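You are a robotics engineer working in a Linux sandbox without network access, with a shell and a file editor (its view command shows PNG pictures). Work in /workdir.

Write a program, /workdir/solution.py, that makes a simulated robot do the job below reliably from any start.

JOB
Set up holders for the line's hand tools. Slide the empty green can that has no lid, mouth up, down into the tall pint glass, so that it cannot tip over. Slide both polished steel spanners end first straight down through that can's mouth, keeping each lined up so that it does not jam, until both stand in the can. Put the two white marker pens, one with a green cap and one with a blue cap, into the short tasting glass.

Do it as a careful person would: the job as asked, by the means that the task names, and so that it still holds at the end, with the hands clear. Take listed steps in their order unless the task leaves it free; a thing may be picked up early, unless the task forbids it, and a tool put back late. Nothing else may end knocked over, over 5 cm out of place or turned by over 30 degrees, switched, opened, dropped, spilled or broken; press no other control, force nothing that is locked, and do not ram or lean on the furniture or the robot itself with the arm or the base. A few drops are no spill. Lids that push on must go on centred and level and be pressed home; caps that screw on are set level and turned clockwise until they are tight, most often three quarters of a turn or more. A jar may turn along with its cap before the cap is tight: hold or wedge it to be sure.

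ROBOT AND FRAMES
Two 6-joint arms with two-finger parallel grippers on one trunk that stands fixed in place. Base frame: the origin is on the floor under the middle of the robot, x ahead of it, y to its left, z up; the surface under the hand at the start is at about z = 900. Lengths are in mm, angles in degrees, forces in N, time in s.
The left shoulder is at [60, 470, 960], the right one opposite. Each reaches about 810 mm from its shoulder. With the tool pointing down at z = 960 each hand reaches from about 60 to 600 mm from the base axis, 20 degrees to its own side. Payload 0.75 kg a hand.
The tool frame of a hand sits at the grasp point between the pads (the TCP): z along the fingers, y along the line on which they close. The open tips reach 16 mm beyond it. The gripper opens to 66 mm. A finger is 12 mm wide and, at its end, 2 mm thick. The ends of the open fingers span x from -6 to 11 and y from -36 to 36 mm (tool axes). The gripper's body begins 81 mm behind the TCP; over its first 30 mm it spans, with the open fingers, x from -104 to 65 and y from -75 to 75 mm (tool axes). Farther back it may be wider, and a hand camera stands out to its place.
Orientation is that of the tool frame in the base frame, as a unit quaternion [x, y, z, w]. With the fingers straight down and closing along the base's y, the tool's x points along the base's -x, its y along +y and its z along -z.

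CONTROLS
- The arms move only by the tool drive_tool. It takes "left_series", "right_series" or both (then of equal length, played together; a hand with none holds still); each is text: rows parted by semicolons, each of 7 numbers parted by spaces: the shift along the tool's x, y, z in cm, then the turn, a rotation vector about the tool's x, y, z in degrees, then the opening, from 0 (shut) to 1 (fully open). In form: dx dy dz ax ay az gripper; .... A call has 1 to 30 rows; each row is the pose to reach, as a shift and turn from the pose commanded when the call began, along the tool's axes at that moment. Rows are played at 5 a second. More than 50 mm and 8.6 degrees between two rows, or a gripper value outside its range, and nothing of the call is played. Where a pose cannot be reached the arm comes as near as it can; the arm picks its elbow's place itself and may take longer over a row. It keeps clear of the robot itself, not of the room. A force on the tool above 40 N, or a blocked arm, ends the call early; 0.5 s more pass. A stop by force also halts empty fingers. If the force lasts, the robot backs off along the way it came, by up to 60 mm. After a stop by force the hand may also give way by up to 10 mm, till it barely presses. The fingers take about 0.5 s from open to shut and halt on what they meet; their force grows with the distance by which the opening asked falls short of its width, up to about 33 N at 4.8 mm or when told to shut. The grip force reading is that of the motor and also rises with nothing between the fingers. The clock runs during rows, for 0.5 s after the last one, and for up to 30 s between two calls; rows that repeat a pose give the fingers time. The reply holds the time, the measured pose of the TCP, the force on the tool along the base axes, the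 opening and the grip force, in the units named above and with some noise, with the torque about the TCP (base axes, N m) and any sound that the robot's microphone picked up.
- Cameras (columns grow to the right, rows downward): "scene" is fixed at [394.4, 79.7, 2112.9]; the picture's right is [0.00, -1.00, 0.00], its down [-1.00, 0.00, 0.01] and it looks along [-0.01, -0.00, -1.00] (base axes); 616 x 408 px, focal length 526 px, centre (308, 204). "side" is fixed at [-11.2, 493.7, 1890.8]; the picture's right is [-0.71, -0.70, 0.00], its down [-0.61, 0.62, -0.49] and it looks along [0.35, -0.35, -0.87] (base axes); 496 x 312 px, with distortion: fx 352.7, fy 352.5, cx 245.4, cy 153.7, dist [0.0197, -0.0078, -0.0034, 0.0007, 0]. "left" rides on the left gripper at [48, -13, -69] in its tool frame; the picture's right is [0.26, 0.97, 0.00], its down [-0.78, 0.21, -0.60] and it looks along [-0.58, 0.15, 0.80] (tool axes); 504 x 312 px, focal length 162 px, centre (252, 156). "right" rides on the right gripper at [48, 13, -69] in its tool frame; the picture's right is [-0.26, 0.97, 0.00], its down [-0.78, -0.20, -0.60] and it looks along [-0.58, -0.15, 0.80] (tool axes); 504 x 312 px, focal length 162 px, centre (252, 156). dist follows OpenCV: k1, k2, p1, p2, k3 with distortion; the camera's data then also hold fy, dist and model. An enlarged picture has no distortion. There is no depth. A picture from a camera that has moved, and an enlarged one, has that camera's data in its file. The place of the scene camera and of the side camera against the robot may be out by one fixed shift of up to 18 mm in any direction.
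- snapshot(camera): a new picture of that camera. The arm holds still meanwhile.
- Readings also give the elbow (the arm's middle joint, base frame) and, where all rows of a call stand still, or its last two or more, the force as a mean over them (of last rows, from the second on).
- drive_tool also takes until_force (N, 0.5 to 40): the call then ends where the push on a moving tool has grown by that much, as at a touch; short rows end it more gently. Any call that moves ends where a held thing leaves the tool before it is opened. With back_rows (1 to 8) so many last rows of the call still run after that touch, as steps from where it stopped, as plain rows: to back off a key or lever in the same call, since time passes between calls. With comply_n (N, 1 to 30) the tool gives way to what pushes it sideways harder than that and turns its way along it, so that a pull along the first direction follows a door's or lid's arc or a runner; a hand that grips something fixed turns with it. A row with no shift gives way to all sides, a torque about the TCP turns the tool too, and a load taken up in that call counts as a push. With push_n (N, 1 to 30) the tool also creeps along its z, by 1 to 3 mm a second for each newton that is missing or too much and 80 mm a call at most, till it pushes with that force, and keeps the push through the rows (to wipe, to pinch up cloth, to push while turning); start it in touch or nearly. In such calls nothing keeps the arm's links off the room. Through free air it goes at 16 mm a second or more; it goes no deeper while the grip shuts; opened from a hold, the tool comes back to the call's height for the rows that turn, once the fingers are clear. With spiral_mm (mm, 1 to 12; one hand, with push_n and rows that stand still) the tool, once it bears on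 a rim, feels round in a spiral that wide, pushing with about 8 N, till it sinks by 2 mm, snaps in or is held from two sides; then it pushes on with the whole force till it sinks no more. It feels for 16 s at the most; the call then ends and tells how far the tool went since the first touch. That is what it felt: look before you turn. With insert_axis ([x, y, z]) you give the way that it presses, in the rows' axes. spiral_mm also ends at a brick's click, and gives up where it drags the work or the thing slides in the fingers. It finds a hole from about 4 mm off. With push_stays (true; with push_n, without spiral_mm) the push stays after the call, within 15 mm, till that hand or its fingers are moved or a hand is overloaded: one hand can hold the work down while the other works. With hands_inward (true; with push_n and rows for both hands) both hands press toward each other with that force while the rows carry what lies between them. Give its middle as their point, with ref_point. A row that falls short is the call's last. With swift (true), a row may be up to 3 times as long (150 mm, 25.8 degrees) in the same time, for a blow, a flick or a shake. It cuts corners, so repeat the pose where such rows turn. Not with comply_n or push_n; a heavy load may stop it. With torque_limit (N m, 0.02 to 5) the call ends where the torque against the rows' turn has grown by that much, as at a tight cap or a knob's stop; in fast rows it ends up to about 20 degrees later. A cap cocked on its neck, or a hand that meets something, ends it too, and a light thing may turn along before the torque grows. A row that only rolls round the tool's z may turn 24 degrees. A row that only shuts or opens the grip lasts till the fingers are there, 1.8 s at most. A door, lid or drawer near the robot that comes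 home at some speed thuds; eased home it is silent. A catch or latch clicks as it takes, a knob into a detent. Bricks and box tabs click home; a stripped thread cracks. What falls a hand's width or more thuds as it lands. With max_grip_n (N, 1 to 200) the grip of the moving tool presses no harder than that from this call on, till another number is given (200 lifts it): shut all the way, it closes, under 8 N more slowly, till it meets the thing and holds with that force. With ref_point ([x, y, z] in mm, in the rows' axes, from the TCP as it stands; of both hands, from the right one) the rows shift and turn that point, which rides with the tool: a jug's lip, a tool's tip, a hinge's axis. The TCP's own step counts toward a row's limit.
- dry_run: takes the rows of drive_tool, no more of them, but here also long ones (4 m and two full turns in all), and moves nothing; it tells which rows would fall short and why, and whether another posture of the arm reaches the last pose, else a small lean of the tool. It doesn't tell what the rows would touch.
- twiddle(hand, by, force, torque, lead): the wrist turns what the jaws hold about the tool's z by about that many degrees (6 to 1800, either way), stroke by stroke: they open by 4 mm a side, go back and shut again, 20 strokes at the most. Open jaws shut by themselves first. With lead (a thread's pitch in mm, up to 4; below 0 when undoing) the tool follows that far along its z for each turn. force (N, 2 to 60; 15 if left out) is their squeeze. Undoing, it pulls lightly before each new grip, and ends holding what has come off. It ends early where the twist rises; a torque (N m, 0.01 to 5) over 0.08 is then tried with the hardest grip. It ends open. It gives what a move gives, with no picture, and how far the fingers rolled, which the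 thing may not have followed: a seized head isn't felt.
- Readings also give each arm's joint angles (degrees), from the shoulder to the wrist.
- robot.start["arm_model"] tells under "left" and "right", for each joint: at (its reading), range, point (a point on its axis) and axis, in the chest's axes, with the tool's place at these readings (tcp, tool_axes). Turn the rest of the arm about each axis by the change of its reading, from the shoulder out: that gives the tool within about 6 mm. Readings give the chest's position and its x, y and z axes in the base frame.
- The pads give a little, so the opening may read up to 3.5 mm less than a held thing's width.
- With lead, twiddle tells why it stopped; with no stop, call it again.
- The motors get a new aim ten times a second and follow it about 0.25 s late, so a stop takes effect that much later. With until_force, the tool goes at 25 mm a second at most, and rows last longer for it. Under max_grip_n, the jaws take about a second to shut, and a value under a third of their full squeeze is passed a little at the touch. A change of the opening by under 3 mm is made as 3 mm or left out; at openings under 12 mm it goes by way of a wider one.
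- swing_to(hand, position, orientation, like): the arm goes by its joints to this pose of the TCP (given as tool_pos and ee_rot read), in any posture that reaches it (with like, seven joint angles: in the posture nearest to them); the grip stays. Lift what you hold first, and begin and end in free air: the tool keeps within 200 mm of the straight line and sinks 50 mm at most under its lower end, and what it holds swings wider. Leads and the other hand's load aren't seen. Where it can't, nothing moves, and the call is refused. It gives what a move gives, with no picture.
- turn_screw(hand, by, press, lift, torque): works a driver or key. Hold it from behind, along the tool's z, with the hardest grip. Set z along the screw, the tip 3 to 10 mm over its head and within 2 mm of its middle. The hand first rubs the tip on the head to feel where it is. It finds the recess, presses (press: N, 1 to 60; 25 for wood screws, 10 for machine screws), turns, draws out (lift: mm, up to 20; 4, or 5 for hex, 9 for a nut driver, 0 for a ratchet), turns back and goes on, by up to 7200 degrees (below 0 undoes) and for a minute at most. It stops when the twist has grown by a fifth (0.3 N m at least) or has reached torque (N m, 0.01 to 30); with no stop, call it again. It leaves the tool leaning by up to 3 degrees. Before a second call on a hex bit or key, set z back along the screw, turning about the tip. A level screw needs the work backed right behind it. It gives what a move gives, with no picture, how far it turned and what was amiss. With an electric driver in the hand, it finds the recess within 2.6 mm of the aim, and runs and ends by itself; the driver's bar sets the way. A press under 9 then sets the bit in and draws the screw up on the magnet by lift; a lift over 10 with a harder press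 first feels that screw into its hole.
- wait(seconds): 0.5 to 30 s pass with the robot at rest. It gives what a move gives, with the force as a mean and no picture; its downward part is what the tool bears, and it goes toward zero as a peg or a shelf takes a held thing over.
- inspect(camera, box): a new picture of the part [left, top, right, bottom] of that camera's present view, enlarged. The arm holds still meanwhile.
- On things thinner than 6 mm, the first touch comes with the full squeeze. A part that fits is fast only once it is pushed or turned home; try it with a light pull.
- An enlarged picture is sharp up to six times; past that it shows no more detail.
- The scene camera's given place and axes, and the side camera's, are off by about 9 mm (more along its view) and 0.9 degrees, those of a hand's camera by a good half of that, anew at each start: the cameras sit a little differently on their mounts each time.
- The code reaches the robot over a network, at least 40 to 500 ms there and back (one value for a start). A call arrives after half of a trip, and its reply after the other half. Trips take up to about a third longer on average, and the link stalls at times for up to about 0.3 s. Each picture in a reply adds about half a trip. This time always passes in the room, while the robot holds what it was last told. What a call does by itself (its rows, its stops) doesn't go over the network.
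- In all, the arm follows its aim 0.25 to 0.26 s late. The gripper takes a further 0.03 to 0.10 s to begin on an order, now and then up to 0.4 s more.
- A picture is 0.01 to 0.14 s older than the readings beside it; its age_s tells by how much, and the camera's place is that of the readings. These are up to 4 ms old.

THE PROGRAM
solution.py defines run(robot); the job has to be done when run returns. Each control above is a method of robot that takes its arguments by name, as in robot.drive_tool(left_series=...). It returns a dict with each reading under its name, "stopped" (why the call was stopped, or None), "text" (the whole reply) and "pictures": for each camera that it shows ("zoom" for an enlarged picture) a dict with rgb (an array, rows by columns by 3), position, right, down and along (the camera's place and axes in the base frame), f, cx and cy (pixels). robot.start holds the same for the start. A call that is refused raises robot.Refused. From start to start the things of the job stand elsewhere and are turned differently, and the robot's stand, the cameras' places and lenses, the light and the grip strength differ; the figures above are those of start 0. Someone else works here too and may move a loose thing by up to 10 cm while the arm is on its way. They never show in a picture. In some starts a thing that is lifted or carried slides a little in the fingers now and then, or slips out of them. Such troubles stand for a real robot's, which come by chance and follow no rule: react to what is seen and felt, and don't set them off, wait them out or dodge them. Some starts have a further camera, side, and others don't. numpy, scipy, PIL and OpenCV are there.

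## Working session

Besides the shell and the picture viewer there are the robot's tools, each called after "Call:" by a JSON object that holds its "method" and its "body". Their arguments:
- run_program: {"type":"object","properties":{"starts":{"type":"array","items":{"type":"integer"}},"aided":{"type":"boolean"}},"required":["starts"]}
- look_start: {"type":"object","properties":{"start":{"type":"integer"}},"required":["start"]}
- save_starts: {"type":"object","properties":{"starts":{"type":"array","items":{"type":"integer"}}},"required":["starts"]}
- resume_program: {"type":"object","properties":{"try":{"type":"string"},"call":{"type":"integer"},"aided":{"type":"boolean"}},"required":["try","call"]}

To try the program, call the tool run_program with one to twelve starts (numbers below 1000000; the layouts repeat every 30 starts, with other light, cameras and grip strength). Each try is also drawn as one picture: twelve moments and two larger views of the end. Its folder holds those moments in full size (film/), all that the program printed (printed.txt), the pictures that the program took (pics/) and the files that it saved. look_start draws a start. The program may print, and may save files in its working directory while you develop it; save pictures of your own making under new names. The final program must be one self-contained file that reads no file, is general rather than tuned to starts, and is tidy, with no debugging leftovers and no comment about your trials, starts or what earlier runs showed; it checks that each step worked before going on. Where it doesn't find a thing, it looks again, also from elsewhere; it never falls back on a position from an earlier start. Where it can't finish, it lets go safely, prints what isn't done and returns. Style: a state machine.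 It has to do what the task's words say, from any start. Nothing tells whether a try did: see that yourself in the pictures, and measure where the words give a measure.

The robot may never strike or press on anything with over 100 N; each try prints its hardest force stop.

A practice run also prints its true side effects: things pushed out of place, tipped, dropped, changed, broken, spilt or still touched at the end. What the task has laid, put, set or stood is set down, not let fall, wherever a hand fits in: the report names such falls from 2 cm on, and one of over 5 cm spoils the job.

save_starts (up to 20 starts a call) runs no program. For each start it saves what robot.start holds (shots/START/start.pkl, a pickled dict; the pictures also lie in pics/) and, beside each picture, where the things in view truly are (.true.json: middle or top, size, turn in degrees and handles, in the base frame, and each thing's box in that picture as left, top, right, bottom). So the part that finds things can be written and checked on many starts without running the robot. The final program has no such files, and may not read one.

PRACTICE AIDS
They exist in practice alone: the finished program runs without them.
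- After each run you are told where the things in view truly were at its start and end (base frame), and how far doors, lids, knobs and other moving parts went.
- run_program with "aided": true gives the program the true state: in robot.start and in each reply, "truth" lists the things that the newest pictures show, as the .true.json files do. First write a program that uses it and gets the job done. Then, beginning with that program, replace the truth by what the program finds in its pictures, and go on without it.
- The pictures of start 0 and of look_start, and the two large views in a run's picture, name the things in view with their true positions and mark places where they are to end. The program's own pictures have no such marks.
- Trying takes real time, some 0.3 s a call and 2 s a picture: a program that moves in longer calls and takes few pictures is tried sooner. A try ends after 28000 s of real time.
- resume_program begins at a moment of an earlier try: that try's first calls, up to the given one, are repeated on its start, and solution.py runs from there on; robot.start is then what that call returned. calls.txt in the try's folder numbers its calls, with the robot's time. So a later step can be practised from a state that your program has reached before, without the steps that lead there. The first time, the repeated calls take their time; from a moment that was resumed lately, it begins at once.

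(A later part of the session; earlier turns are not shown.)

```bash
cd /workdir && mkdir -p dev view && cat > dev/summ.py <<'E'
import json,pickle,glob,os,numpy as np
for s in sorted(int(x) for x in os.listdir('shots')):
    d=pickle.load(open(f'shots/{s}/start.pkl','rb'))
    T={}
    allt=[]
    for f in glob.glob(f'shots/{s}/pics/*.true.json'):
        for t in json.load(open(f))['things']:
            k=(t['name'],tuple(t['centre']))
            if k not in T: T[k]=t
    sc=d['pictures']['scene']
    print(s,list(d['pictures']),'L',d['left_tool_pos'],'R',d['right_tool_pos'],'chest',d['chest position'],'cam',sc['position'],sc['f'],sc['rgb'].shape)
    for (n,c),t in sorted(T.items()):
        if n in('open can','sample glass','spanner','rail spanner','marker pen','tasting glass'):
            print('   ',n,c,t['size'],t['yaw'],t['foot_top_z'])
    print('    other:',[(n,c[:2]) for (n,c) in sorted(T) if n not in ('open can','sample glass','spanner','rail spanner','marker pen','tasting glass','can tab','green start button','red stop button','speed dial')])
E
python3 dev/summ.py
```

```text
0 ['scene', 'right', 'left', 'side'] L [300.2, 470.4, 1158.0] R [300.7, -470.1, 1158.0] chest [0.2, 0.1, 959.8] cam [ 394.4   79.7 2112.9] 526.3 (408, 616, 3)
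    marker pen (318.0, -191.0, 909.0) [135.0, 20.0, 18.0] -79.0 [900.0, 918.0]
    marker pen (322.0, -22.0, 909.0) [135.0, 20.0, 18.0] 46.0 [900.0, 918.0]
    open can (479.0, 148.0, 977.0) [66.0, 66.0, 154.0] 120.0 [900.0, 1054.0]
    rail spanner (274.0, 404.0, 904.0) [174.0, 30.0, 9.0] -85.0 [898.0, 909.0]
    sample glass (623.0, 344.0, 975.0) [87.0, 84.0, 150.0] -19.0 [900.0, 1050.0]
    spanner (457.0, 340.0, 904.0) [174.0, 30.0, 9.0] 178.0 [898.0, 909.0]
    tasting glass (536.0, -100.0, 946.0) [80.0, 78.0, 92.0] -37.0 [900.0, 992.0]
    other: [('dark ale can', (524.0, -740.0)), ('dark ale can', (612.0, -728.0)), ('dark ale can', (612.0, -661.0)), ('emergency stop', (665.0, -524.0)), ('pilsner can', (524.0, -620.0))]
1 ['scene', 'right', 'left', 'side'] L [300.6, 470.5, 1157.7] R [300.4, -469.9, 1158.4] chest [0.0, 0.1, 959.9] cam [ 456.8 -117.9 2045. ] 450.9 (408, 616, 3)
    marker pen (366.0, -91.0, 909.0) [135.0, 20.0, 18.0] -78.0 [900.0, 918.0]
    marker pen (484.0, -275.0, 909.0) [135.0, 20.0, 18.0] 103.0 [900.0, 918.0]
    open can (379.0, 41.0, 977.0) [66.0, 66.0, 154.0] 103.0 [900.0, 1054.0]
    rail spanner (314.0, 332.0, 904.0) [174.0, 30.0, 9.0] -90.0 [898.0, 909.0]
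    sample glass (568.0, 277.0, 975.0) [87.0, 84.0, 150.0] -150.0 [900.0, 1050.0]
    spanner (431.0, 221.0, 904.0) [174.0, 30.0, 9.0] -59.0 [898.0, 909.0]
    tasting glass (606.0, -60.0, 946.0) [80.0, 78.0, 92.0] 50.0 [900.0, 992.0]
    other: [('dark ale can', (524.0, -740.0)), ('dark ale can', (612.0, -661.0)), ('emergency stop', (665.0, -524.0)), ('pilsner can', (524.0, -620.0))]
2 ['scene', 'right', 'left', 'side'] L [300.4, 470.0, 1158.1] R [300.8, -470.6, 1158.0] chest [-0.0, -0.0, 959.9] cam [ 738.4   -4.  1961.7] 493.2 (408, 616, 3)
    marker pen (319.0, 27.0, 909.0) [135.0, 20.0, 18.0] 157.0 [900.0, 918.0]
    marker pen (443.0, -80.0, 909.0) [135.0, 20.0, 18.0] -171.0 [900.0, 918.0]
    open can (452.0, 96.0, 977.0) [66.0, 66.0, 154.0] 178.0 [900.0, 1054.0]
    rail spanner (300.0, 269.0, 904.0) [174.0, 30.0, 9.0] -63.0 [898.0, 909.0]
    sample glass (519.0, 225.0, 975.0) [87.0, 84.0, 150.0] 3.0 [900.0, 1050.0]
    spanner (496.0, 324.0, 904.0) [174.0, 30.0, 9.0] 164.0 [898.0, 909.0]
    tasting glass (621.0, 7.0, 946.0) [80.0, 78.0, 92.0] -117.0 [900.0, 992.0]
    other: [('dark ale can', (524.0, -690.0)), ('dark ale can', (612.0, -678.0)), ('dark ale can', (612.0, -611.0)), ('emergency stop', (665.0, -474.0)), ('pilsner can', (524.0, -570.0))]
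3 ['scene', 'right', 'left', 'side'] L [300.3, 470.1, 1158.3] R [300.3, -469.8, 1158.7] chest [-0.0, 0.1, 959.9] cam [ 350.    75.9 2034.6] 504.8 (408, 616, 3)
    marker pen (312.0, -154.0, 909.0) [135.0, 20.0, 18.0] 144.0 [900.0, 918.0]
    marker pen (359.0, -304.0, 909.0) [135.0, 20.0, 18.0] 56.0 [900.0, 918.0]
    open can (469.0, 39.0, 977.0) [66.0, 66.0, 154.0] -84.0 [900.0, 1054.0]
    rail spanner (308.0, 245.0, 904.0) [174.0, 30.0, 9.0] 73.0 [898.0, 909.0]
    sample glass (634.0, 240.0, 975.0) [87.0, 84.0, 150.0] 101.0 [900.0, 1050.0]
    spanner (487.0, 190.0, 904.0) [174.0, 30.0, 9.0] -150.0 [898.0, 909.0]
    tasting glass (632.0, -98.0, 946.0) [80.0, 78.0, 92.0] -24.0 [900.0, 992.0]
    other: [('batch card', (600.0, -310.0)), ('dark ale can', (524.0, -740.0)), ('dark ale can', (612.0, -661.0)), ('emergency stop', (665.0, -524.0)), ('pilsner can', (524.0, -620.0))]
4 ['scene', 'right', 'left', 'side'] L [300.6, 469.9, 1158.4] R [300.6, -470.0, 1158.1] chest [0.1, 0.1, 959.9] cam [ 436.1  -71.7 2054.3] 510.8 (408, 616, 3)
    marker pen (411.0, 16.0, 909.0) [135.0, 20.0, 18.0] 85.0 [900.0, 918.0]
    marker pen (525.0, -234.0, 909.0) [135.0, 20.0, 18.0] -19.0 [900.0, 918.0]
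    open can (521.0, 97.0, 977.0) [66.0, 66.0, 154.0] -166.0 [900.0, 1054.0]
    rail spanner (344.0, 194.0, 904.0) [174.0, 30.0, 9.0] 109.0 [898.0, 909.0]
    sample glass (672.0, 116.0, 975.0) [87.0, 84.0, 150.0] 153.0 [900.0, 1050.0]
    spanner (504.0, 340.0, 904.0) [174.0, 30.0, 9.0] -40.0 [898.0, 909.0]
    tasting glass (599.0, -72.0, 946.0) [80.0, 78.0, 92.0] 124.0 [900.0, 992.0]
    other: [('batch card', (650.0, -360.0)), ('pilsner can', (574.0, -670.0))]
5 ['scene', 'right', 'left', 'side'] L [300.1, 469.7, 1158.5] R [300.8, -469.4, 1158.1] chest [-0.1, -0.1, 959.9] cam [ 292.7  153.5 2021.2] 495.2 (408, 616, 3)
    marker pen (319.0, -269.0, 909.0) [135.0, 20.0, 18.0] -111.0 [900.0, 918.0]
    marker pen (426.0, -283.0, 909.0) [135.0, 20.0, 18.0] -48.0 [900.0, 918.0]
    open can (323.0, -41.0, 977.0) [66.0, 66.0, 154.0] -16.0 [900.0, 1054.0]
    rail spanner (316.0, 228.0, 904.0) [174.0, 30.0, 9.0] -97.0 [898.0, 909.0]
    sample glass (544.0, 159.0, 975.0) [87.0, 84.0, 150.0] -9.0 [900.0, 1050.0]
    spanner (380.0, 213.0, 904.0) [174.0, 30.0, 9.0] -89.0 [898.0, 909.0]
    tasting glass (509.0, -124.0, 946.0) [80.0, 78.0, 92.0] 133.0 [900.0, 992.0]
    other: [('batch card', (600.0, -360.0)), ('dark ale can', (612.0, -711.0)), ('emergency stop', (665.0, -574.0)), ('pilsner can', (524.0, -670.0))]
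6 ['scene', 'right', 'left', 'side'] L [300.4, 470.5, 1158.0] R [300.6, -470.0, 1158.5] chest [0.0, 0.2, 960.1] cam [  74.4  -70.9 1994.1] 393.3 (408, 616, 3)
    marker pen (305.0, -197.0, 909.0) [135.0, 20.0, 18.0] -108.0 [900.0, 918.0]
    marker pen (422.0, -225.0, 909.0) [135.0, 20.0, 18.0] -108.0 [900.0, 918.0]
    open can (379.0, -17.0, 977.0) [66.0, 66.0, 154.0] 164.0 [900.0, 1054.0]
    rail spanner (327.0, 146.0, 904.0) [174.0, 30.0, 9.0] -89.0 [898.0, 909.0]
    sample glass (585.0, 281.0, 975.0) [87.0, 84.0, 150.0] 145.0 [900.0, 1050.0]
    spanner (416.0, 324.0, 904.0) [174.0, 30.0, 9.0] 85.0 [898.0, 909.0]
    tasting glass (501.0, -90.0, 946.0) [80.0, 78.0, 92.0] -172.0 [900.0, 992.0]
    other: [('dark ale can', (524.0, -740.0)), ('dark ale can', (612.0, -661.0)), ('emergency stop', (665.0, -524.0)), ('pilsner can', (524.0, -620.0))]
7 ['scene', 'right', 'left', 'side'] L [300.6, 469.9, 1158.6] R [300.6, -470.4, 1157.8] chest [0.0, 0.1, 960.1] cam [ 732.2   12.6 1986.6] 499.7 (408, 616, 3)
    marker pen (373.0, 1.0, 909.0) [135.0, 20.0, 18.0] -88.0 [900.0, 918.0]
    marker pen (462.0, -245.0, 909.0) [135.0, 20.0, 18.0] 175.0 [900.0, 918.0]
    open can (478.0, 25.0, 977.0) [66.0, 66.0, 154.0] -169.0 [900.0, 1054.0]
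    rail spanner (320.0, 309.0, 904.0) [174.0, 30.0, 9.0] 138.0 [898.0, 909.0]
    sample glass (635.0, 180.0, 975.0) [87.0, 84.0, 150.0] 117.0 [900.0, 1050.0]
    spanner (444.0, 201.0, 904.0) [174.0, 30.0, 9.0] -95.0 [898.0, 909.0]
    tasting glass (601.0, -177.0, 946.0) [80.0, 78.0, 92.0] -46.0 [900.0, 992.0]
    other: [('batch card', (600.0, -310.0)), ('dark ale can', (524.0, -740.0)), ('dark ale can', (612.0, -661.0)), ('emergency stop', (665.0, -524.0)), ('pilsner can', (524.0, -620.0))]
8 ['scene', 'right', 'left', 'side'] L [300.4, 470.5, 1158.2] R [300.4, -469.7, 1158.1] chest [-0.0, -0.1, 960.0] cam [ 547.    73.3 2070.9] 548.6 (408, 616, 3)
    marker pen (485.0, -235.0, 909.0) [135.0, 20.0, 18.0] 140.0 [900.0, 918.0]
    marker pen (582.0, -209.0, 909.0) [135.0, 20.0, 18.0] -83.0 [900.0, 918.0]
    open can (574.0, -15.0, 977.0) [66.0, 66.0, 154.0] -97.0 [900.0, 1054.0]
    rail spanner (447.0, 212.0, 904.0) [174.0, 30.0, 9.0] 143.0 [898.0, 909.0]
    sample glass (680.0, 195.0, 975.0) [87.0, 84.0, 150.0] -117.0 [900.0, 1050.0]
    spanner (546.0, 85.0, 904.0) [174.0, 30.0, 9.0] 17.0 [898.0, 909.0]
    tasting glass (732.0, -170.0, 946.0) [80.0, 78.0, 92.0] -81.0 [900.0, 992.0]
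    other: [('pilsner can', (624.0, -720.0))]
9 ['scene', 'right', 'left', 'side'] L [300.5, 470.6, 1158.0] R [300.8, -470.4, 1157.9] chest [0.0, -0.0, 960.0] cam [ 688.5  209.6 1971. ] 487.6 (408, 616, 3)
    marker pen (360.0, -115.0, 909.0) [135.0, 20.0, 18.0] 136.0 [900.0, 918.0]
    marker pen (492.0, -206.0, 909.0) [135.0, 20.0, 18.0] -122.0 [900.0, 918.0]
    open can (430.0, 47.0, 977.0) [66.0, 66.0, 154.0] -137.0 [900.0, 1054.0]
    rail spanner (324.0, 162.0, 904.0) [174.0, 30.0, 9.0] 16.0 [898.0, 909.0]
    sample glass (636.0, 173.0, 975.0) [87.0, 84.0, 150.0] -58.0 [900.0, 1050.0]
    spanner (471.0, 277.0, 904.0) [174.0, 30.0, 9.0] 73.0 [898.0, 909.0]
    tasting glass (612.0, -175.0, 946.0) [80.0, 78.0, 92.0] -28.0 [900.0, 992.0]
    other: [('batch card', (600.0, -310.0)), ('dark ale can', (524.0, -740.0)), ('dark ale can', (612.0, -661.0)), ('emergency stop', (665.0, -524.0)), ('pilsner can', (524.0, -620.0))]
10 ['scene', 'right', 'left', 'side'] L [300.2, 470.1, 1158.1] R [300.3, -469.9, 1158.6] chest [-0.0, -0.0, 960.0] cam [ 189.5  242.5 1989.3] 560.5 (408, 616, 3)
    marker pen (360.0, -277.0, 909.0) [135.0, 20.0, 18.0] -172.0 [900.0, 918.0]
    marker pen (404.0, -134.0, 909.0) [135.0, 20.0, 18.0] 170.0 [900.0, 918.0]
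    open can (394.0, -8.0, 977.0) [66.0, 66.0, 154.0] 99.0 [900.0, 1054.0]
    rail spanner (330.0, 150.0, 904.0) [174.0, 30.0, 9.0] -90.0 [898.0, 909.0]
    sample glass (540.0, 147.0, 975.0) [87.0, 84.0, 150.0] -153.0 [900.0, 1050.0]
    spanner (396.0, 200.0, 904.0) [174.0, 30.0, 9.0] 94.0 [898.0, 909.0]
    tasting glass (563.0, -69.0, 946.0) [80.0, 78.0, 92.0] 28.0 [900.0, 992.0]
    other: [('batch card', (650.0, -360.0)), ('pilsner can', (574.0, -670.0))]
11 ['scene', 'right', 'left', 'side'] L [300.4, 470.1, 1157.6] R [300.5, -469.6, 1158.6] chest [0.1, -0.0, 960.1] cam [ 421.9 -106.6 2050.1] 560.5 (408, 616, 3)
    marker pen (372.0, -122.0, 909.0) [135.0, 20.0, 18.0] -4.0 [900.0, 918.0]
    marker pen (382.0, -230.0, 909.0) [135.0, 20.0, 18.0] 49.0 [900.0, 918.0]
    open can (422.0, -10.0, 977.0) [66.0, 66.0, 154.0] 38.0 [900.0, 1054.0]
    rail spanner (341.0, 324.0, 904.0) [174.0, 30.0, 9.0] 122.0 [898.0, 909.0]
    sample glass (542.0, 105.0, 975.0) [87.0, 84.0, 150.0] 169.0 [900.0, 1050.0]
    spanner (441.0, 342.0, 904.0) [174.0, 30.0, 9.0] -100.0 [898.0, 909.0]
    tasting glass (566.0, -57.0, 946.0) [80.0, 78.0, 92.0] -149.0 [900.0, 992.0]
    other: [('dark ale can', (524.0, -740.0)), ('dark ale can', (612.0, -728.0)), ('dark ale can', (612.0, -661.0)), ('emergency stop', (665.0, -524.0)), ('pilsner can', (524.0, -620.0))]
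12 ['scene', 'right', 'left', 'side'] L [299.9, 470.2, 1157.9] R [300.5, -470.1, 1158.6] chest [0.1, -0.0, 960.1] cam [ 571.1 -136.4 2010.2] 560.5 (408, 616, 3)
    marker pen (305.0, 28.0, 909.0) [135.0, 20.0, 18.0] -130.0 [900.0, 918.0]
    marker pen (443.0, -120.0, 909.0) [135.0, 20.0, 18.0] -1.0 [900.0, 918.0]
    open can (484.0, 158.0, 977.0) [66.0, 66.0, 154.0] -82.0 [900.0, 1054.0]
    rail spanner (305.0, 266.0, 904.0) [174.0, 30.0, 9.0] -63.0 [898.0, 909.0]
    sample glass (560.0, 259.0, 975.0) [87.0, 84.0, 150.0] -82.0 [900.0, 1050.0]
    spanner (468.0, 324.0, 904.0) [174.0, 30.0, 9.0] -98.0 [898.0, 909.0]
    tasting glass (517.0, 46.0, 946.0) [80.0, 78.0, 92.0] -159.0 [900.0, 992.0]
    other: [('dark ale can', (524.0, -640.0)), ('dark ale can', (612.0, -628.0)), ('dark ale can', (612.0, -561.0)), ('pilsner can', (524.0, -520.0))]
13 ['scene', 'right', 'left', 'side'] L [300.2, 470.0, 1158.3] R [300.2, -470.5, 1158.6] chest [0.1, 0.1, 960.1] cam [ 438.1    9.7 2026.7] 532.4 (408, 616, 3)
    marker pen (299.0, -2.0, 909.0) [135.0, 20.0, 18.0] -176.0 [900.0, 918.0]
    marker pen (454.0, -231.0, 909.0) [135.0, 20.0, 18.0] -88.0 [900.0, 918.0]
    open can (486.0, 41.0, 977.0) [66.0, 66.0, 154.0] -25.0 [900.0, 1054.0]
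    rail spanner (321.0, 162.0, 904.0) [174.0, 30.0, 9.0] -120.0 [898.0, 909.0]
    sample glass (550.0, 167.0, 975.0) [87.0, 84.0, 150.0] -55.0 [900.0, 1050.0]
    spanner (465.0, 313.0, 904.0) [174.0, 30.0, 9.0] -7.0 [898.0, 909.0]
    tasting glass (563.0, -170.0, 946.0) [80.0, 78.0, 92.0] -98.0 [900.0, 992.0]
    other: [('batch card', (600.0, -360.0)), ('dark ale can', (524.0, -790.0)), ('dark ale can', (612.0, -711.0)), ('emergency stop', (665.0, -574.0)), ('pilsner can', (524.0, -670.0))]
14 ['scene', 'right', 'left', 'side'] L [300.3, 470.5, 1157.8] R [300.5, -470.6, 1158.4] chest [0.1, -0.1, 960.2] cam [ 514.5  209.  2030. ] 514.3 (408, 616, 3)
    marker pen (441.0, 121.0, 909.0) [135.0, 20.0, 18.0] 73.0 [900.0, 918.0]
    marker pen (486.0, -124.0, 909.0) [135.0, 20.0, 18.0] -62.0 [900.0, 918.0]
    open can (549.0, 150.0, 977.0) [66.0, 66.0, 154.0] -90.0 [900.0, 1054.0]
    rail spanner (307.0, 230.0, 904.0) [174.0, 30.0, 9.0] 128.0 [898.0, 909.0]
    sample glass (623.0, 267.0, 975.0) [87.0, 84.0, 150.0] -147.0 [900.0, 1050.0]
    spanner (449.0, 311.0, 904.0) [174.0, 30.0, 9.0] 59.0 [898.0, 909.0]
    tasting glass (647.0, -47.0, 946.0) [80.0, 78.0, 92.0] -23.0 [900.0, 992.0]
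    other: [('dark ale can', (524.0, -640.0)), ('dark ale can', (612.0, -628.0)), ('dark ale can', (612.0, -561.0)), ('pilsner can', (524.0, -520.0))]
15 ['scene', 'right', 'left', 'side'] L [300.2, 470.6, 1157.9] R [300.3, -470.1, 1158.6] chest [0.1, -0.1, 960.0] cam [ 277.9  -49.3 2031.2] 381.1 (408, 616, 3)
    marker pen (297.0, -188.0, 909.0) [135.0, 20.0, 18.0] -118.0 [900.0, 918.0]
    marker pen (399.0, -147.0, 909.0) [135.0, 20.0, 18.0] 124.0 [900.0, 918.0]
    open can (406.0, -9.0, 977.0) [66.0, 66.0, 154.0] 178.0 [900.0, 1054.0]
    rail spanner (314.0, 105.0, 904.0) [174.0, 30.0, 9.0] -35.0 [898.0, 909.0]
    sample glass (587.0, 176.0, 975.0) [87.0, 84.0, 150.0] -16.0 [900.0, 1050.0]
    spanner (366.0, 266.0, 904.0) [174.0, 30.0, 9.0] 117.0 [898.0, 909.0]
    tasting glass (572.0, -130.0, 946.0) [80.0, 78.0, 92.0] -80.0 [900.0, 992.0]
    other: [('batch card', (600.0, -360.0)), ('emergency stop', (665.0, -574.0)), ('pilsner can', (524.0, -670.0))]
16 ['scene', 'right', 'left', 'side'] L [300.7, 470.3, 1158.0] R [300.3, -470.3, 1158.0] chest [0.1, -0.1, 960.0] cam [ 679.6  -19.1 1995.1] 495.0 (408, 616, 3)
    marker pen (387.0, 15.0, 909.0) [135.0, 20.0, 18.0] -89.0 [900.0, 918.0]
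    marker pen (427.0, -251.0, 909.0) [135.0, 20.0, 18.0] -25.0 [900.0, 918.0]
    open can (470.0, 55.0, 977.0) [66.0, 66.0, 154.0] 15.0 [900.0, 1054.0]
    rail spanner (353.0, 246.0, 904.0) [174.0, 30.0, 9.0] -32.0 [898.0, 909.0]
    sample glass (584.0, 211.0, 975.0) [87.0, 84.0, 150.0] 131.0 [900.0, 1050.0]
    spanner (486.0, 285.0, 904.0) [174.0, 30.0, 9.0] -91.0 [898.0, 909.0]
    tasting glass (579.0, -35.0, 946.0) [80.0, 78.0, 92.0] -73.0 [900.0, 992.0]
    other: [('dark ale can', (574.0, -740.0)), ('dark ale can', (662.0, -661.0)), ('pilsner can', (574.0, -620.0))]
17 ['scene', 'right', 'left', 'side'] L [300.3, 470.2, 1157.8] R [300.2, -470.2, 1158.3] chest [0.0, 0.0, 959.9] cam [ 559.5  196.8 2029.7] 439.1 (408, 616, 3)
    marker pen (412.0, -48.0, 909.0) [135.0, 20.0, 18.0] -178.0 [900.0, 918.0]
    marker pen (438.0, -209.0, 909.0) [135.0, 20.0, 18.0] 130.0 [900.0, 918.0]
    open can (458.0, 86.0, 977.0) [66.0, 66.0, 154.0] -51.0 [900.0, 1054.0]
    rail spanner (411.0, 311.0, 904.0) [174.0, 30.0, 9.0] -113.0 [898.0, 909.0]
    sample glass (701.0, 153.0, 975.0) [87.0, 84.0, 150.0] -93.0 [900.0, 1050.0]
    spanner (505.0, 346.0, 904.0) [174.0, 30.0, 9.0] -86.0 [898.0, 909.0]
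    tasting glass (657.0, -151.0, 946.0) [80.0, 78.0, 92.0] -168.0 [900.0, 992.0]
    other: [('pilsner can', (624.0, -620.0))]
18 ['scene', 'right', 'left', 'side'] L [300.6, 470.0, 1157.5] R [300.2, -469.8, 1158.5] chest [-0.1, 0.0, 959.8] cam [ 575.4  223.4 2005.8] 442.8 (408, 616, 3)
    marker pen (365.0, -214.0, 909.0) [135.0, 20.0, 18.0] 151.0 [900.0, 918.0]
    marker pen (491.0, -172.0, 909.0) [135.0, 20.0, 18.0] -114.0 [900.0, 918.0]
    open can (419.0, 22.0, 977.0) [66.0, 66.0, 154.0] 116.0 [900.0, 1054.0]
    rail spanner (293.0, 220.0, 904.0) [174.0, 30.0, 9.0] 60.0 [898.0, 909.0]
    sample glass (651.0, 218.0, 975.0) [87.0, 84.0, 150.0] 143.0 [900.0, 1050.0]
    spanner (471.0, 340.0, 904.0) [174.0, 30.0, 9.0] 14.0 [898.0, 909.0]
    tasting glass (637.0, -44.0, 946.0) [80.0, 78.0, 92.0] -97.0 [900.0, 992.0]
    other: [('dark ale can', (524.0, -740.0)), ('dark ale can', (612.0, -661.0)), ('pilsner can', (524.0, -620.0))]
19 ['scene', 'right', 'left', 'side'] L [300.6, 469.7, 1158.3] R [300.3, -470.2, 1158.0] chest [-0.0, 0.0, 960.2] cam [ 608.7  -22.3 2044.6] 438.9 (408, 616, 3)
    marker pen (448.0, -53.0, 909.0) [135.0, 20.0, 18.0] -101.0 [900.0, 918.0]
    marker pen (522.0, -232.0, 909.0) [135.0, 20.0, 18.0] -146.0 [900.0, 918.0]
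    open can (546.0, -25.0, 977.0) [66.0, 66.0, 154.0] 85.0 [900.0, 1054.0]
    rail spanner (379.0, 159.0, 904.0) [174.0, 30.0, 9.0] -19.0 [898.0, 909.0]
    sample glass (651.0, 274.0, 975.0) [87.0, 84.0, 150.0] -144.0 [900.0, 1050.0]
    spanner (527.0, 135.0, 904.0) [174.0, 30.0, 9.0] -71.0 [898.0, 909.0]
    tasting glass (657.0, -219.0, 946.0) [80.0, 78.0, 92.0] 79.0 [900.0, 992.0]
    other: [('batch card', (650.0, -360.0)), ('pilsner can', (574.0, -670.0))]
20 ['scene', 'right', 'left', 'side'] L [300.2, 470.2, 1158.1] R [300.5, -469.5, 1158.2] chest [0.1, 0.0, 960.2] cam [ 558.7  228.  2034.4] 461.4 (408, 616, 3)
    marker pen (366.0, -156.0, 909.0) [135.0, 20.0, 18.0] -157.0 [900.0, 918.0]
    marker pen (545.0, -63.0, 909.0) [135.0, 20.0, 18.0] -17.0 [900.0, 918.0]
    open can (408.0, -5.0, 977.0) [66.0, 66.0, 154.0] -160.0 [900.0, 1054.0]
    rail spanner (382.0, 360.0, 904.0) [174.0, 30.0, 9.0] 91.0 [898.0, 909.0]
    sample glass (610.0, 220.0, 975.0) [87.0, 84.0, 150.0] -29.0 [900.0, 1050.0]
    spanner (507.0, 362.0, 904.0) [174.0, 30.0, 9.0] -171.0 [898.0, 909.0]
    tasting glass (679.0, -95.0, 946.0) [80.0, 78.0, 92.0] 19.0 [900.0, 992.0]
    other: [('dark ale can', (574.0, -740.0)), ('dark ale can', (662.0, -661.0)), ('pilsner can', (574.0, -620.0))]
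21 ['scene', 'right', 'left', 'side'] L [300.2, 470.0, 1158.4] R [300.0, -470.3, 1158.5] chest [0.1, 0.0, 959.9] cam [ 474.   241.6 2019. ] 560.5 (408, 616, 3)
    marker pen (409.0, -86.0, 909.0) [135.0, 20.0, 18.0] -76.0 [900.0, 918.0]
    marker pen (480.0, -180.0, 909.0) [135.0, 20.0, 18.0] -110.0 [900.0, 918.0]
    open can (539.0, 0.0, 977.0) [66.0, 66.0, 154.0] -90.0 [900.0, 1054.0]
    rail spanner (372.0, 148.0, 904.0) [174.0, 30.0, 9.0] 107.0 [898.0, 909.0]
    sample glass (649.0, 92.0, 975.0) [87.0, 84.0, 150.0] -128.0 [900.0, 1050.0]
    spanner (475.0, 183.0, 904.0) [174.0, 30.0, 9.0] 80.0 [898.0, 909.0]
    tasting glass (646.0, -269.0, 946.0) [80.0, 78.0, 92.0] 71.0 [900.0, 992.0]
    other: [('batch card', (600.0, -360.0)), ('dark ale can', (524.0, -790.0)), ('dark ale can', (612.0, -711.0)), ('emergency stop', (665.0, -574.0)), ('pilsner can', (524.0, -670.0))]
22 ['scene', 'right', 'left', 'side'] L [300.2, 470.2, 1158.3] R [300.4, -470.3, 1158.4] chest [-0.1, -0.1, 960.0] cam [ 316.9   91.4 2029.3] 552.9 (408, 616, 3)
    marker pen (267.0, -84.0, 909.0) [135.0, 20.0, 18.0] -86.0 [900.0, 918.0]
    marker pen (358.0, -248.0, 909.0) [135.0, 20.0, 18.0] -73.0 [900.0, 918.0]
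    open can (395.0, 37.0, 977.0) [66.0, 66.0, 154.0] -65.0 [900.0, 1054.0]
    rail spanner (276.0, 213.0, 904.0) [174.0, 30.0, 9.0] -106.0 [898.0, 909.0]
    sample glass (536.0, 204.0, 975.0) [87.0, 84.0, 150.0] -145.0 [900.0, 1050.0]
    spanner (410.0, 227.0, 904.0) [174.0, 30.0, 9.0] 70.0 [898.0, 909.0]
    tasting glass (573.0, -16.0, 946.0) [80.0, 78.0, 92.0] 39.0 [900.0, 992.0]
    other: [('dark ale can', (524.0, -740.0)), ('dark ale can', (612.0, -661.0)), ('emergency stop', (665.0, -524.0)), ('pilsner can', (524.0, -620.0))]
23 ['scene', 'right', 'left', 'side'] L [300.3, 470.2, 1158.3] R [300.5, -470.3, 1158.5] chest [-0.0, -0.1, 959.8] cam [ 392.9 -160.7 2030.7] 560.5 (408, 616, 3)
    marker pen (310.0, 30.0, 909.0) [135.0, 20.0, 18.0] 1.0 [900.0, 918.0]
    marker pen (390.0, -129.0, 909.0) [135.0, 20.0, 18.0] -99.0 [900.0, 918.0]
    open can (479.0, -15.0, 977.0) [66.0, 66.0, 154.0] -43.0 [900.0, 1054.0]
    rail spanner (280.0, 314.0, 904.0) [174.0, 30.0, 9.0] -72.0 [898.0, 909.0]
    sample glass (611.0, 223.0, 975.0) [87.0, 84.0, 150.0] 120.0 [900.0, 1050.0]
    spanner (393.0, 283.0, 904.0) [174.0, 30.0, 9.0] -77.0 [898.0, 909.0]
    tasting glass (533.0, -144.0, 946.0) [80.0, 78.0, 92.0] 170.0 [900.0, 992.0]
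    other: [('dark ale can', (524.0, -690.0)), ('dark ale can', (612.0, -678.0)), ('dark ale can', (612.0, -611.0)), ('pilsner can', (524.0, -570.0))]
24 ['scene', 'right', 'left', 'side'] L [300.9, 470.0, 1158.8] R [300.7, -470.5, 1158.1] chest [-0.1, -0.1, 959.9] cam [ 214.3   96.1 2020.8] 488.9 (408, 616, 3)
    marker pen (327.0, 10.0, 909.0) [135.0, 20.0, 18.0] 154.0 [900.0, 918.0]
    marker pen (500.0, -136.0, 909.0) [135.0, 20.0, 18.0] 152.0 [900.0, 918.0]
    open can (416.0, 126.0, 977.0) [66.0, 66.0, 154.0] 156.0 [900.0, 1054.0]
    rail spanner (305.0, 260.0, 904.0) [174.0, 30.0, 9.0] 106.0 [898.0, 909.0]
    sample glass (543.0, 306.0, 975.0) [87.0, 84.0, 150.0] -17.0 [900.0, 1050.0]
    spanner (426.0, 304.0, 904.0) [174.0, 30.0, 9.0] 97.0 [898.0, 909.0]
    tasting glass (545.0, 4.0, 946.0) [80.0, 78.0, 92.0] -164.0 [900.0, 992.0]
    other: [('dark ale can', (524.0, -690.0)), ('dark ale can', (612.0, -678.0)), ('dark ale can', (612.0, -611.0)), ('emergency stop', (665.0, -474.0)), ('pilsner can', (524.0, -570.0))]
25 ['scene', 'right', 'left', 'side'] L [300.3, 469.7, 1158.2] R [300.4, -470.2, 1157.9] chest [-0.0, -0.1, 960.1] cam [ 443.5   75.  2042.1] 560.5 (408, 616, 3)
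    marker pen (378.0, -265.0, 909.0) [135.0, 20.0, 18.0] -89.0 [900.0, 918.0]
    marker pen (482.0, -264.0, 909.0) [135.0, 20.0, 18.0] -21.0 [900.0, 918.0]
    open can (464.0, -76.0, 977.0) [66.0, 66.0, 154.0] 40.0 [900.0, 1054.0]
    rail spanner (357.0, 106.0, 904.0) [174.0, 30.0, 9.0] -121.0 [898.0, 909.0]
    sample glass (587.0, 57.0, 975.0) [87.0, 84.0, 150.0] 27.0 [900.0, 1050.0]
    spanner (475.0, 84.0, 904.0) [174.0, 30.0, 9.0] -102.0 [898.0, 909.0]
    tasting glass (630.0, -166.0, 946.0) [80.0, 78.0, 92.0] -59.0 [900.0, 992.0]
    other: [('batch card', (600.0, -410.0)), ('dark ale can', (612.0, -761.0)), ('emergency stop', (665.0, -624.0)), ('pilsner can', (524.0, -720.0))]
26 ['scene', 'right', 'left', 'side'] L [300.4, 469.8, 1158.4] R [300.2, -469.8, 1158.4] chest [0.1, 0.1, 960.0] cam [ 481.9  -48.7 2050.3] 560.5 (408, 616, 3)
    marker pen (461.0, -259.0, 909.0) [135.0, 20.0, 18.0] -17.0 [900.0, 918.0]
    marker pen (465.0, -133.0, 909.0) [135.0, 20.0, 18.0] -141.0 [900.0, 918.0]
    open can (437.0, -6.0, 977.0) [66.0, 66.0, 154.0] 77.0 [900.0, 1054.0]
    rail spanner (333.0, 286.0, 904.0) [174.0, 30.0, 9.0] -102.0 [898.0, 909.0]
    sample glass (620.0, 158.0, 975.0) [87.0, 84.0, 150.0] 14.0 [900.0, 1050.0]
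    spanner (419.0, 145.0, 904.0) [174.0, 30.0, 9.0] 95.0 [898.0, 909.0]
    tasting glass (600.0, -123.0, 946.0) [80.0, 78.0, 92.0] -122.0 [900.0, 992.0]
    other: [('batch card', (650.0, -360.0)), ('pilsner can', (574.0, -670.0))]
27 ['scene', 'right', 'left', 'side'] L [300.1, 470.2, 1158.5] R [300.3, -470.2, 1158.6] chest [-0.0, -0.1, 959.9] cam [ 674.7  -26.4 1971.6] 478.7 (408, 616, 3)
    marker pen (279.0, -84.0, 909.0) [135.0, 20.0, 18.0] 91.0 [900.0, 918.0]
    marker pen (438.0, -180.0, 909.0) [135.0, 20.0, 18.0] 122.0 [900.0, 918.0]
    open can (485.0, -21.0, 977.0) [66.0, 66.0, 154.0] 145.0 [900.0, 1054.0]
    rail spanner (299.0, 194.0, 904.0) [174.0, 30.0, 9.0] 42.0 [898.0, 909.0]
    sample glass (580.0, 272.0, 975.0) [87.0, 84.0, 150.0] 107.0 [900.0, 1050.0]
    spanner (447.0, 157.0, 904.0) [174.0, 30.0, 9.0] 69.0 [898.0, 909.0]
    tasting glass (606.0, -245.0, 946.0) [80.0, 78.0, 92.0] -62.0 [900.0, 992.0]
    other: [('batch card', (600.0, -360.0)), ('dark ale can', (524.0, -790.0)), ('dark ale can', (612.0, -711.0)), ('emergency stop', (665.0, -574.0)), ('pilsner can', (524.0, -670.0))]
28 ['scene', 'right', 'left', 'side'] L [300.5, 470.4, 1157.9] R [300.3, -470.5, 1157.8] chest [0.1, 0.0, 960.0] cam [ 530.2  -59.9 2032.4] 488.8 (408, 616, 3)
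    marker pen (297.0, -341.0, 909.0) [135.0, 20.0, 18.0] -24.0 [900.0, 918.0]
    marker pen (440.0, -366.0, 909.0) [135.0, 20.0, 18.0] 28.0 [900.0, 918.0]
    open can (467.0, -35.0, 977.0) [66.0, 66.0, 154.0] -157.0 [900.0, 1054.0]
    rail spanner (329.0, 52.0, 904.0) [174.0, 30.0, 9.0] 37.0 [898.0, 909.0]
    sample glass (571.0, 1.0, 975.0) [87.0, 84.0, 150.0] 179.0 [900.0, 1050.0]
    spanner (488.0, 177.0, 904.0) [174.0, 30.0, 9.0] 164.0 [898.0, 909.0]
    tasting glass (638.0, -114.0, 946.0) [80.0, 78.0, 92.0] -133.0 [900.0, 992.0]
    other: [('batch card', (600.0, -410.0)), ('dark ale can', (612.0, -761.0)), ('emergency stop', (665.0, -624.0)), ('pilsner can', (524.0, -720.0))]
29 ['scene', 'right', 'left', 'side'] L [300.3, 470.0, 1158.0] R [300.8, -470.3, 1158.3] chest [0.0, 0.1, 960.0] cam [ 673.6   56.3 1989.4] 460.9 (408, 616, 3)
    marker pen (309.0, -180.0, 909.0) [135.0, 20.0, 18.0] 130.0 [900.0, 918.0]
    marker pen (473.0, -89.0, 909.0) [135.0, 20.0, 18.0] 69.0 [900.0, 918.0]
    open can (441.0, 55.0, 977.0) [66.0, 66.0, 154.0] -162.0 [900.0, 1054.0]
    rail spanner (304.0, 208.0, 904.0) [174.0, 30.0, 9.0] 39.0 [898.0, 909.0]
    sample glass (642.0, 182.0, 975.0) [87.0, 84.0, 150.0] 139.0 [900.0, 1050.0]
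    spanner (483.0, 239.0, 904.0) [174.0, 30.0, 9.0] -108.0 [898.0, 909.0]
    tasting glass (572.0, -92.0, 946.0) [80.0, 78.0, 92.0] 85.0 [900.0, 992.0]
    other: [('dark ale can', (524.0, -740.0)), ('dark ale can', (612.0, -661.0)), ('emergency stop', (665.0, -524.0)), ('pilsner can', (524.0, -620.0))]
```

```bash
cd /workdir && cat > dev/mont.py <<'E'
import sys,cv2,numpy as np
def mont(files,cols,out,scale=1.0,labels=None):
    ims=[cv2.imread(f) if isinstance(f,str) else f for f in files]
    if scale!=1: ims=[cv2.resize(i,None,fx=scale,fy=scale,interpolation=cv2.INTER_CUBIC if scale>1 else cv2.INTER_AREA) for i in ims]
    h=max(i.shape[0] for i in ims);w=max(i.shape[1] for i in ims)
    rows=(len(ims)+cols-1)//cols
    M=np.zeros((rows*h,cols*w,3),np.uint8)
    for k,i in enumerate(ims):
        r,c=divmod(k,cols);M[r*h:r*h+i.shape[0],c*w:c*w+i.shape[1]]=i
        if labels: cv2.putText(M,str(labels[k]),(c*w+4,r*h+16),0,0.5,(0,255,255),1)
    cv2.imwrite(out,M)
E
python3 -c "
import sys; sys.path.insert(0,'dev')
from mont import *
for k in range(5):
    mont([f'shots/{s}/pics/000_scene.png' for s in range(6*k,6*k+6)],3,f'view/sc{k}.png',labels=list(range(6*k,6*k+6)))
mont(['shots/0/pics/000_scene.png'],1,'view/a.png',scale=2.5)
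"
```

```text
(no output)
```

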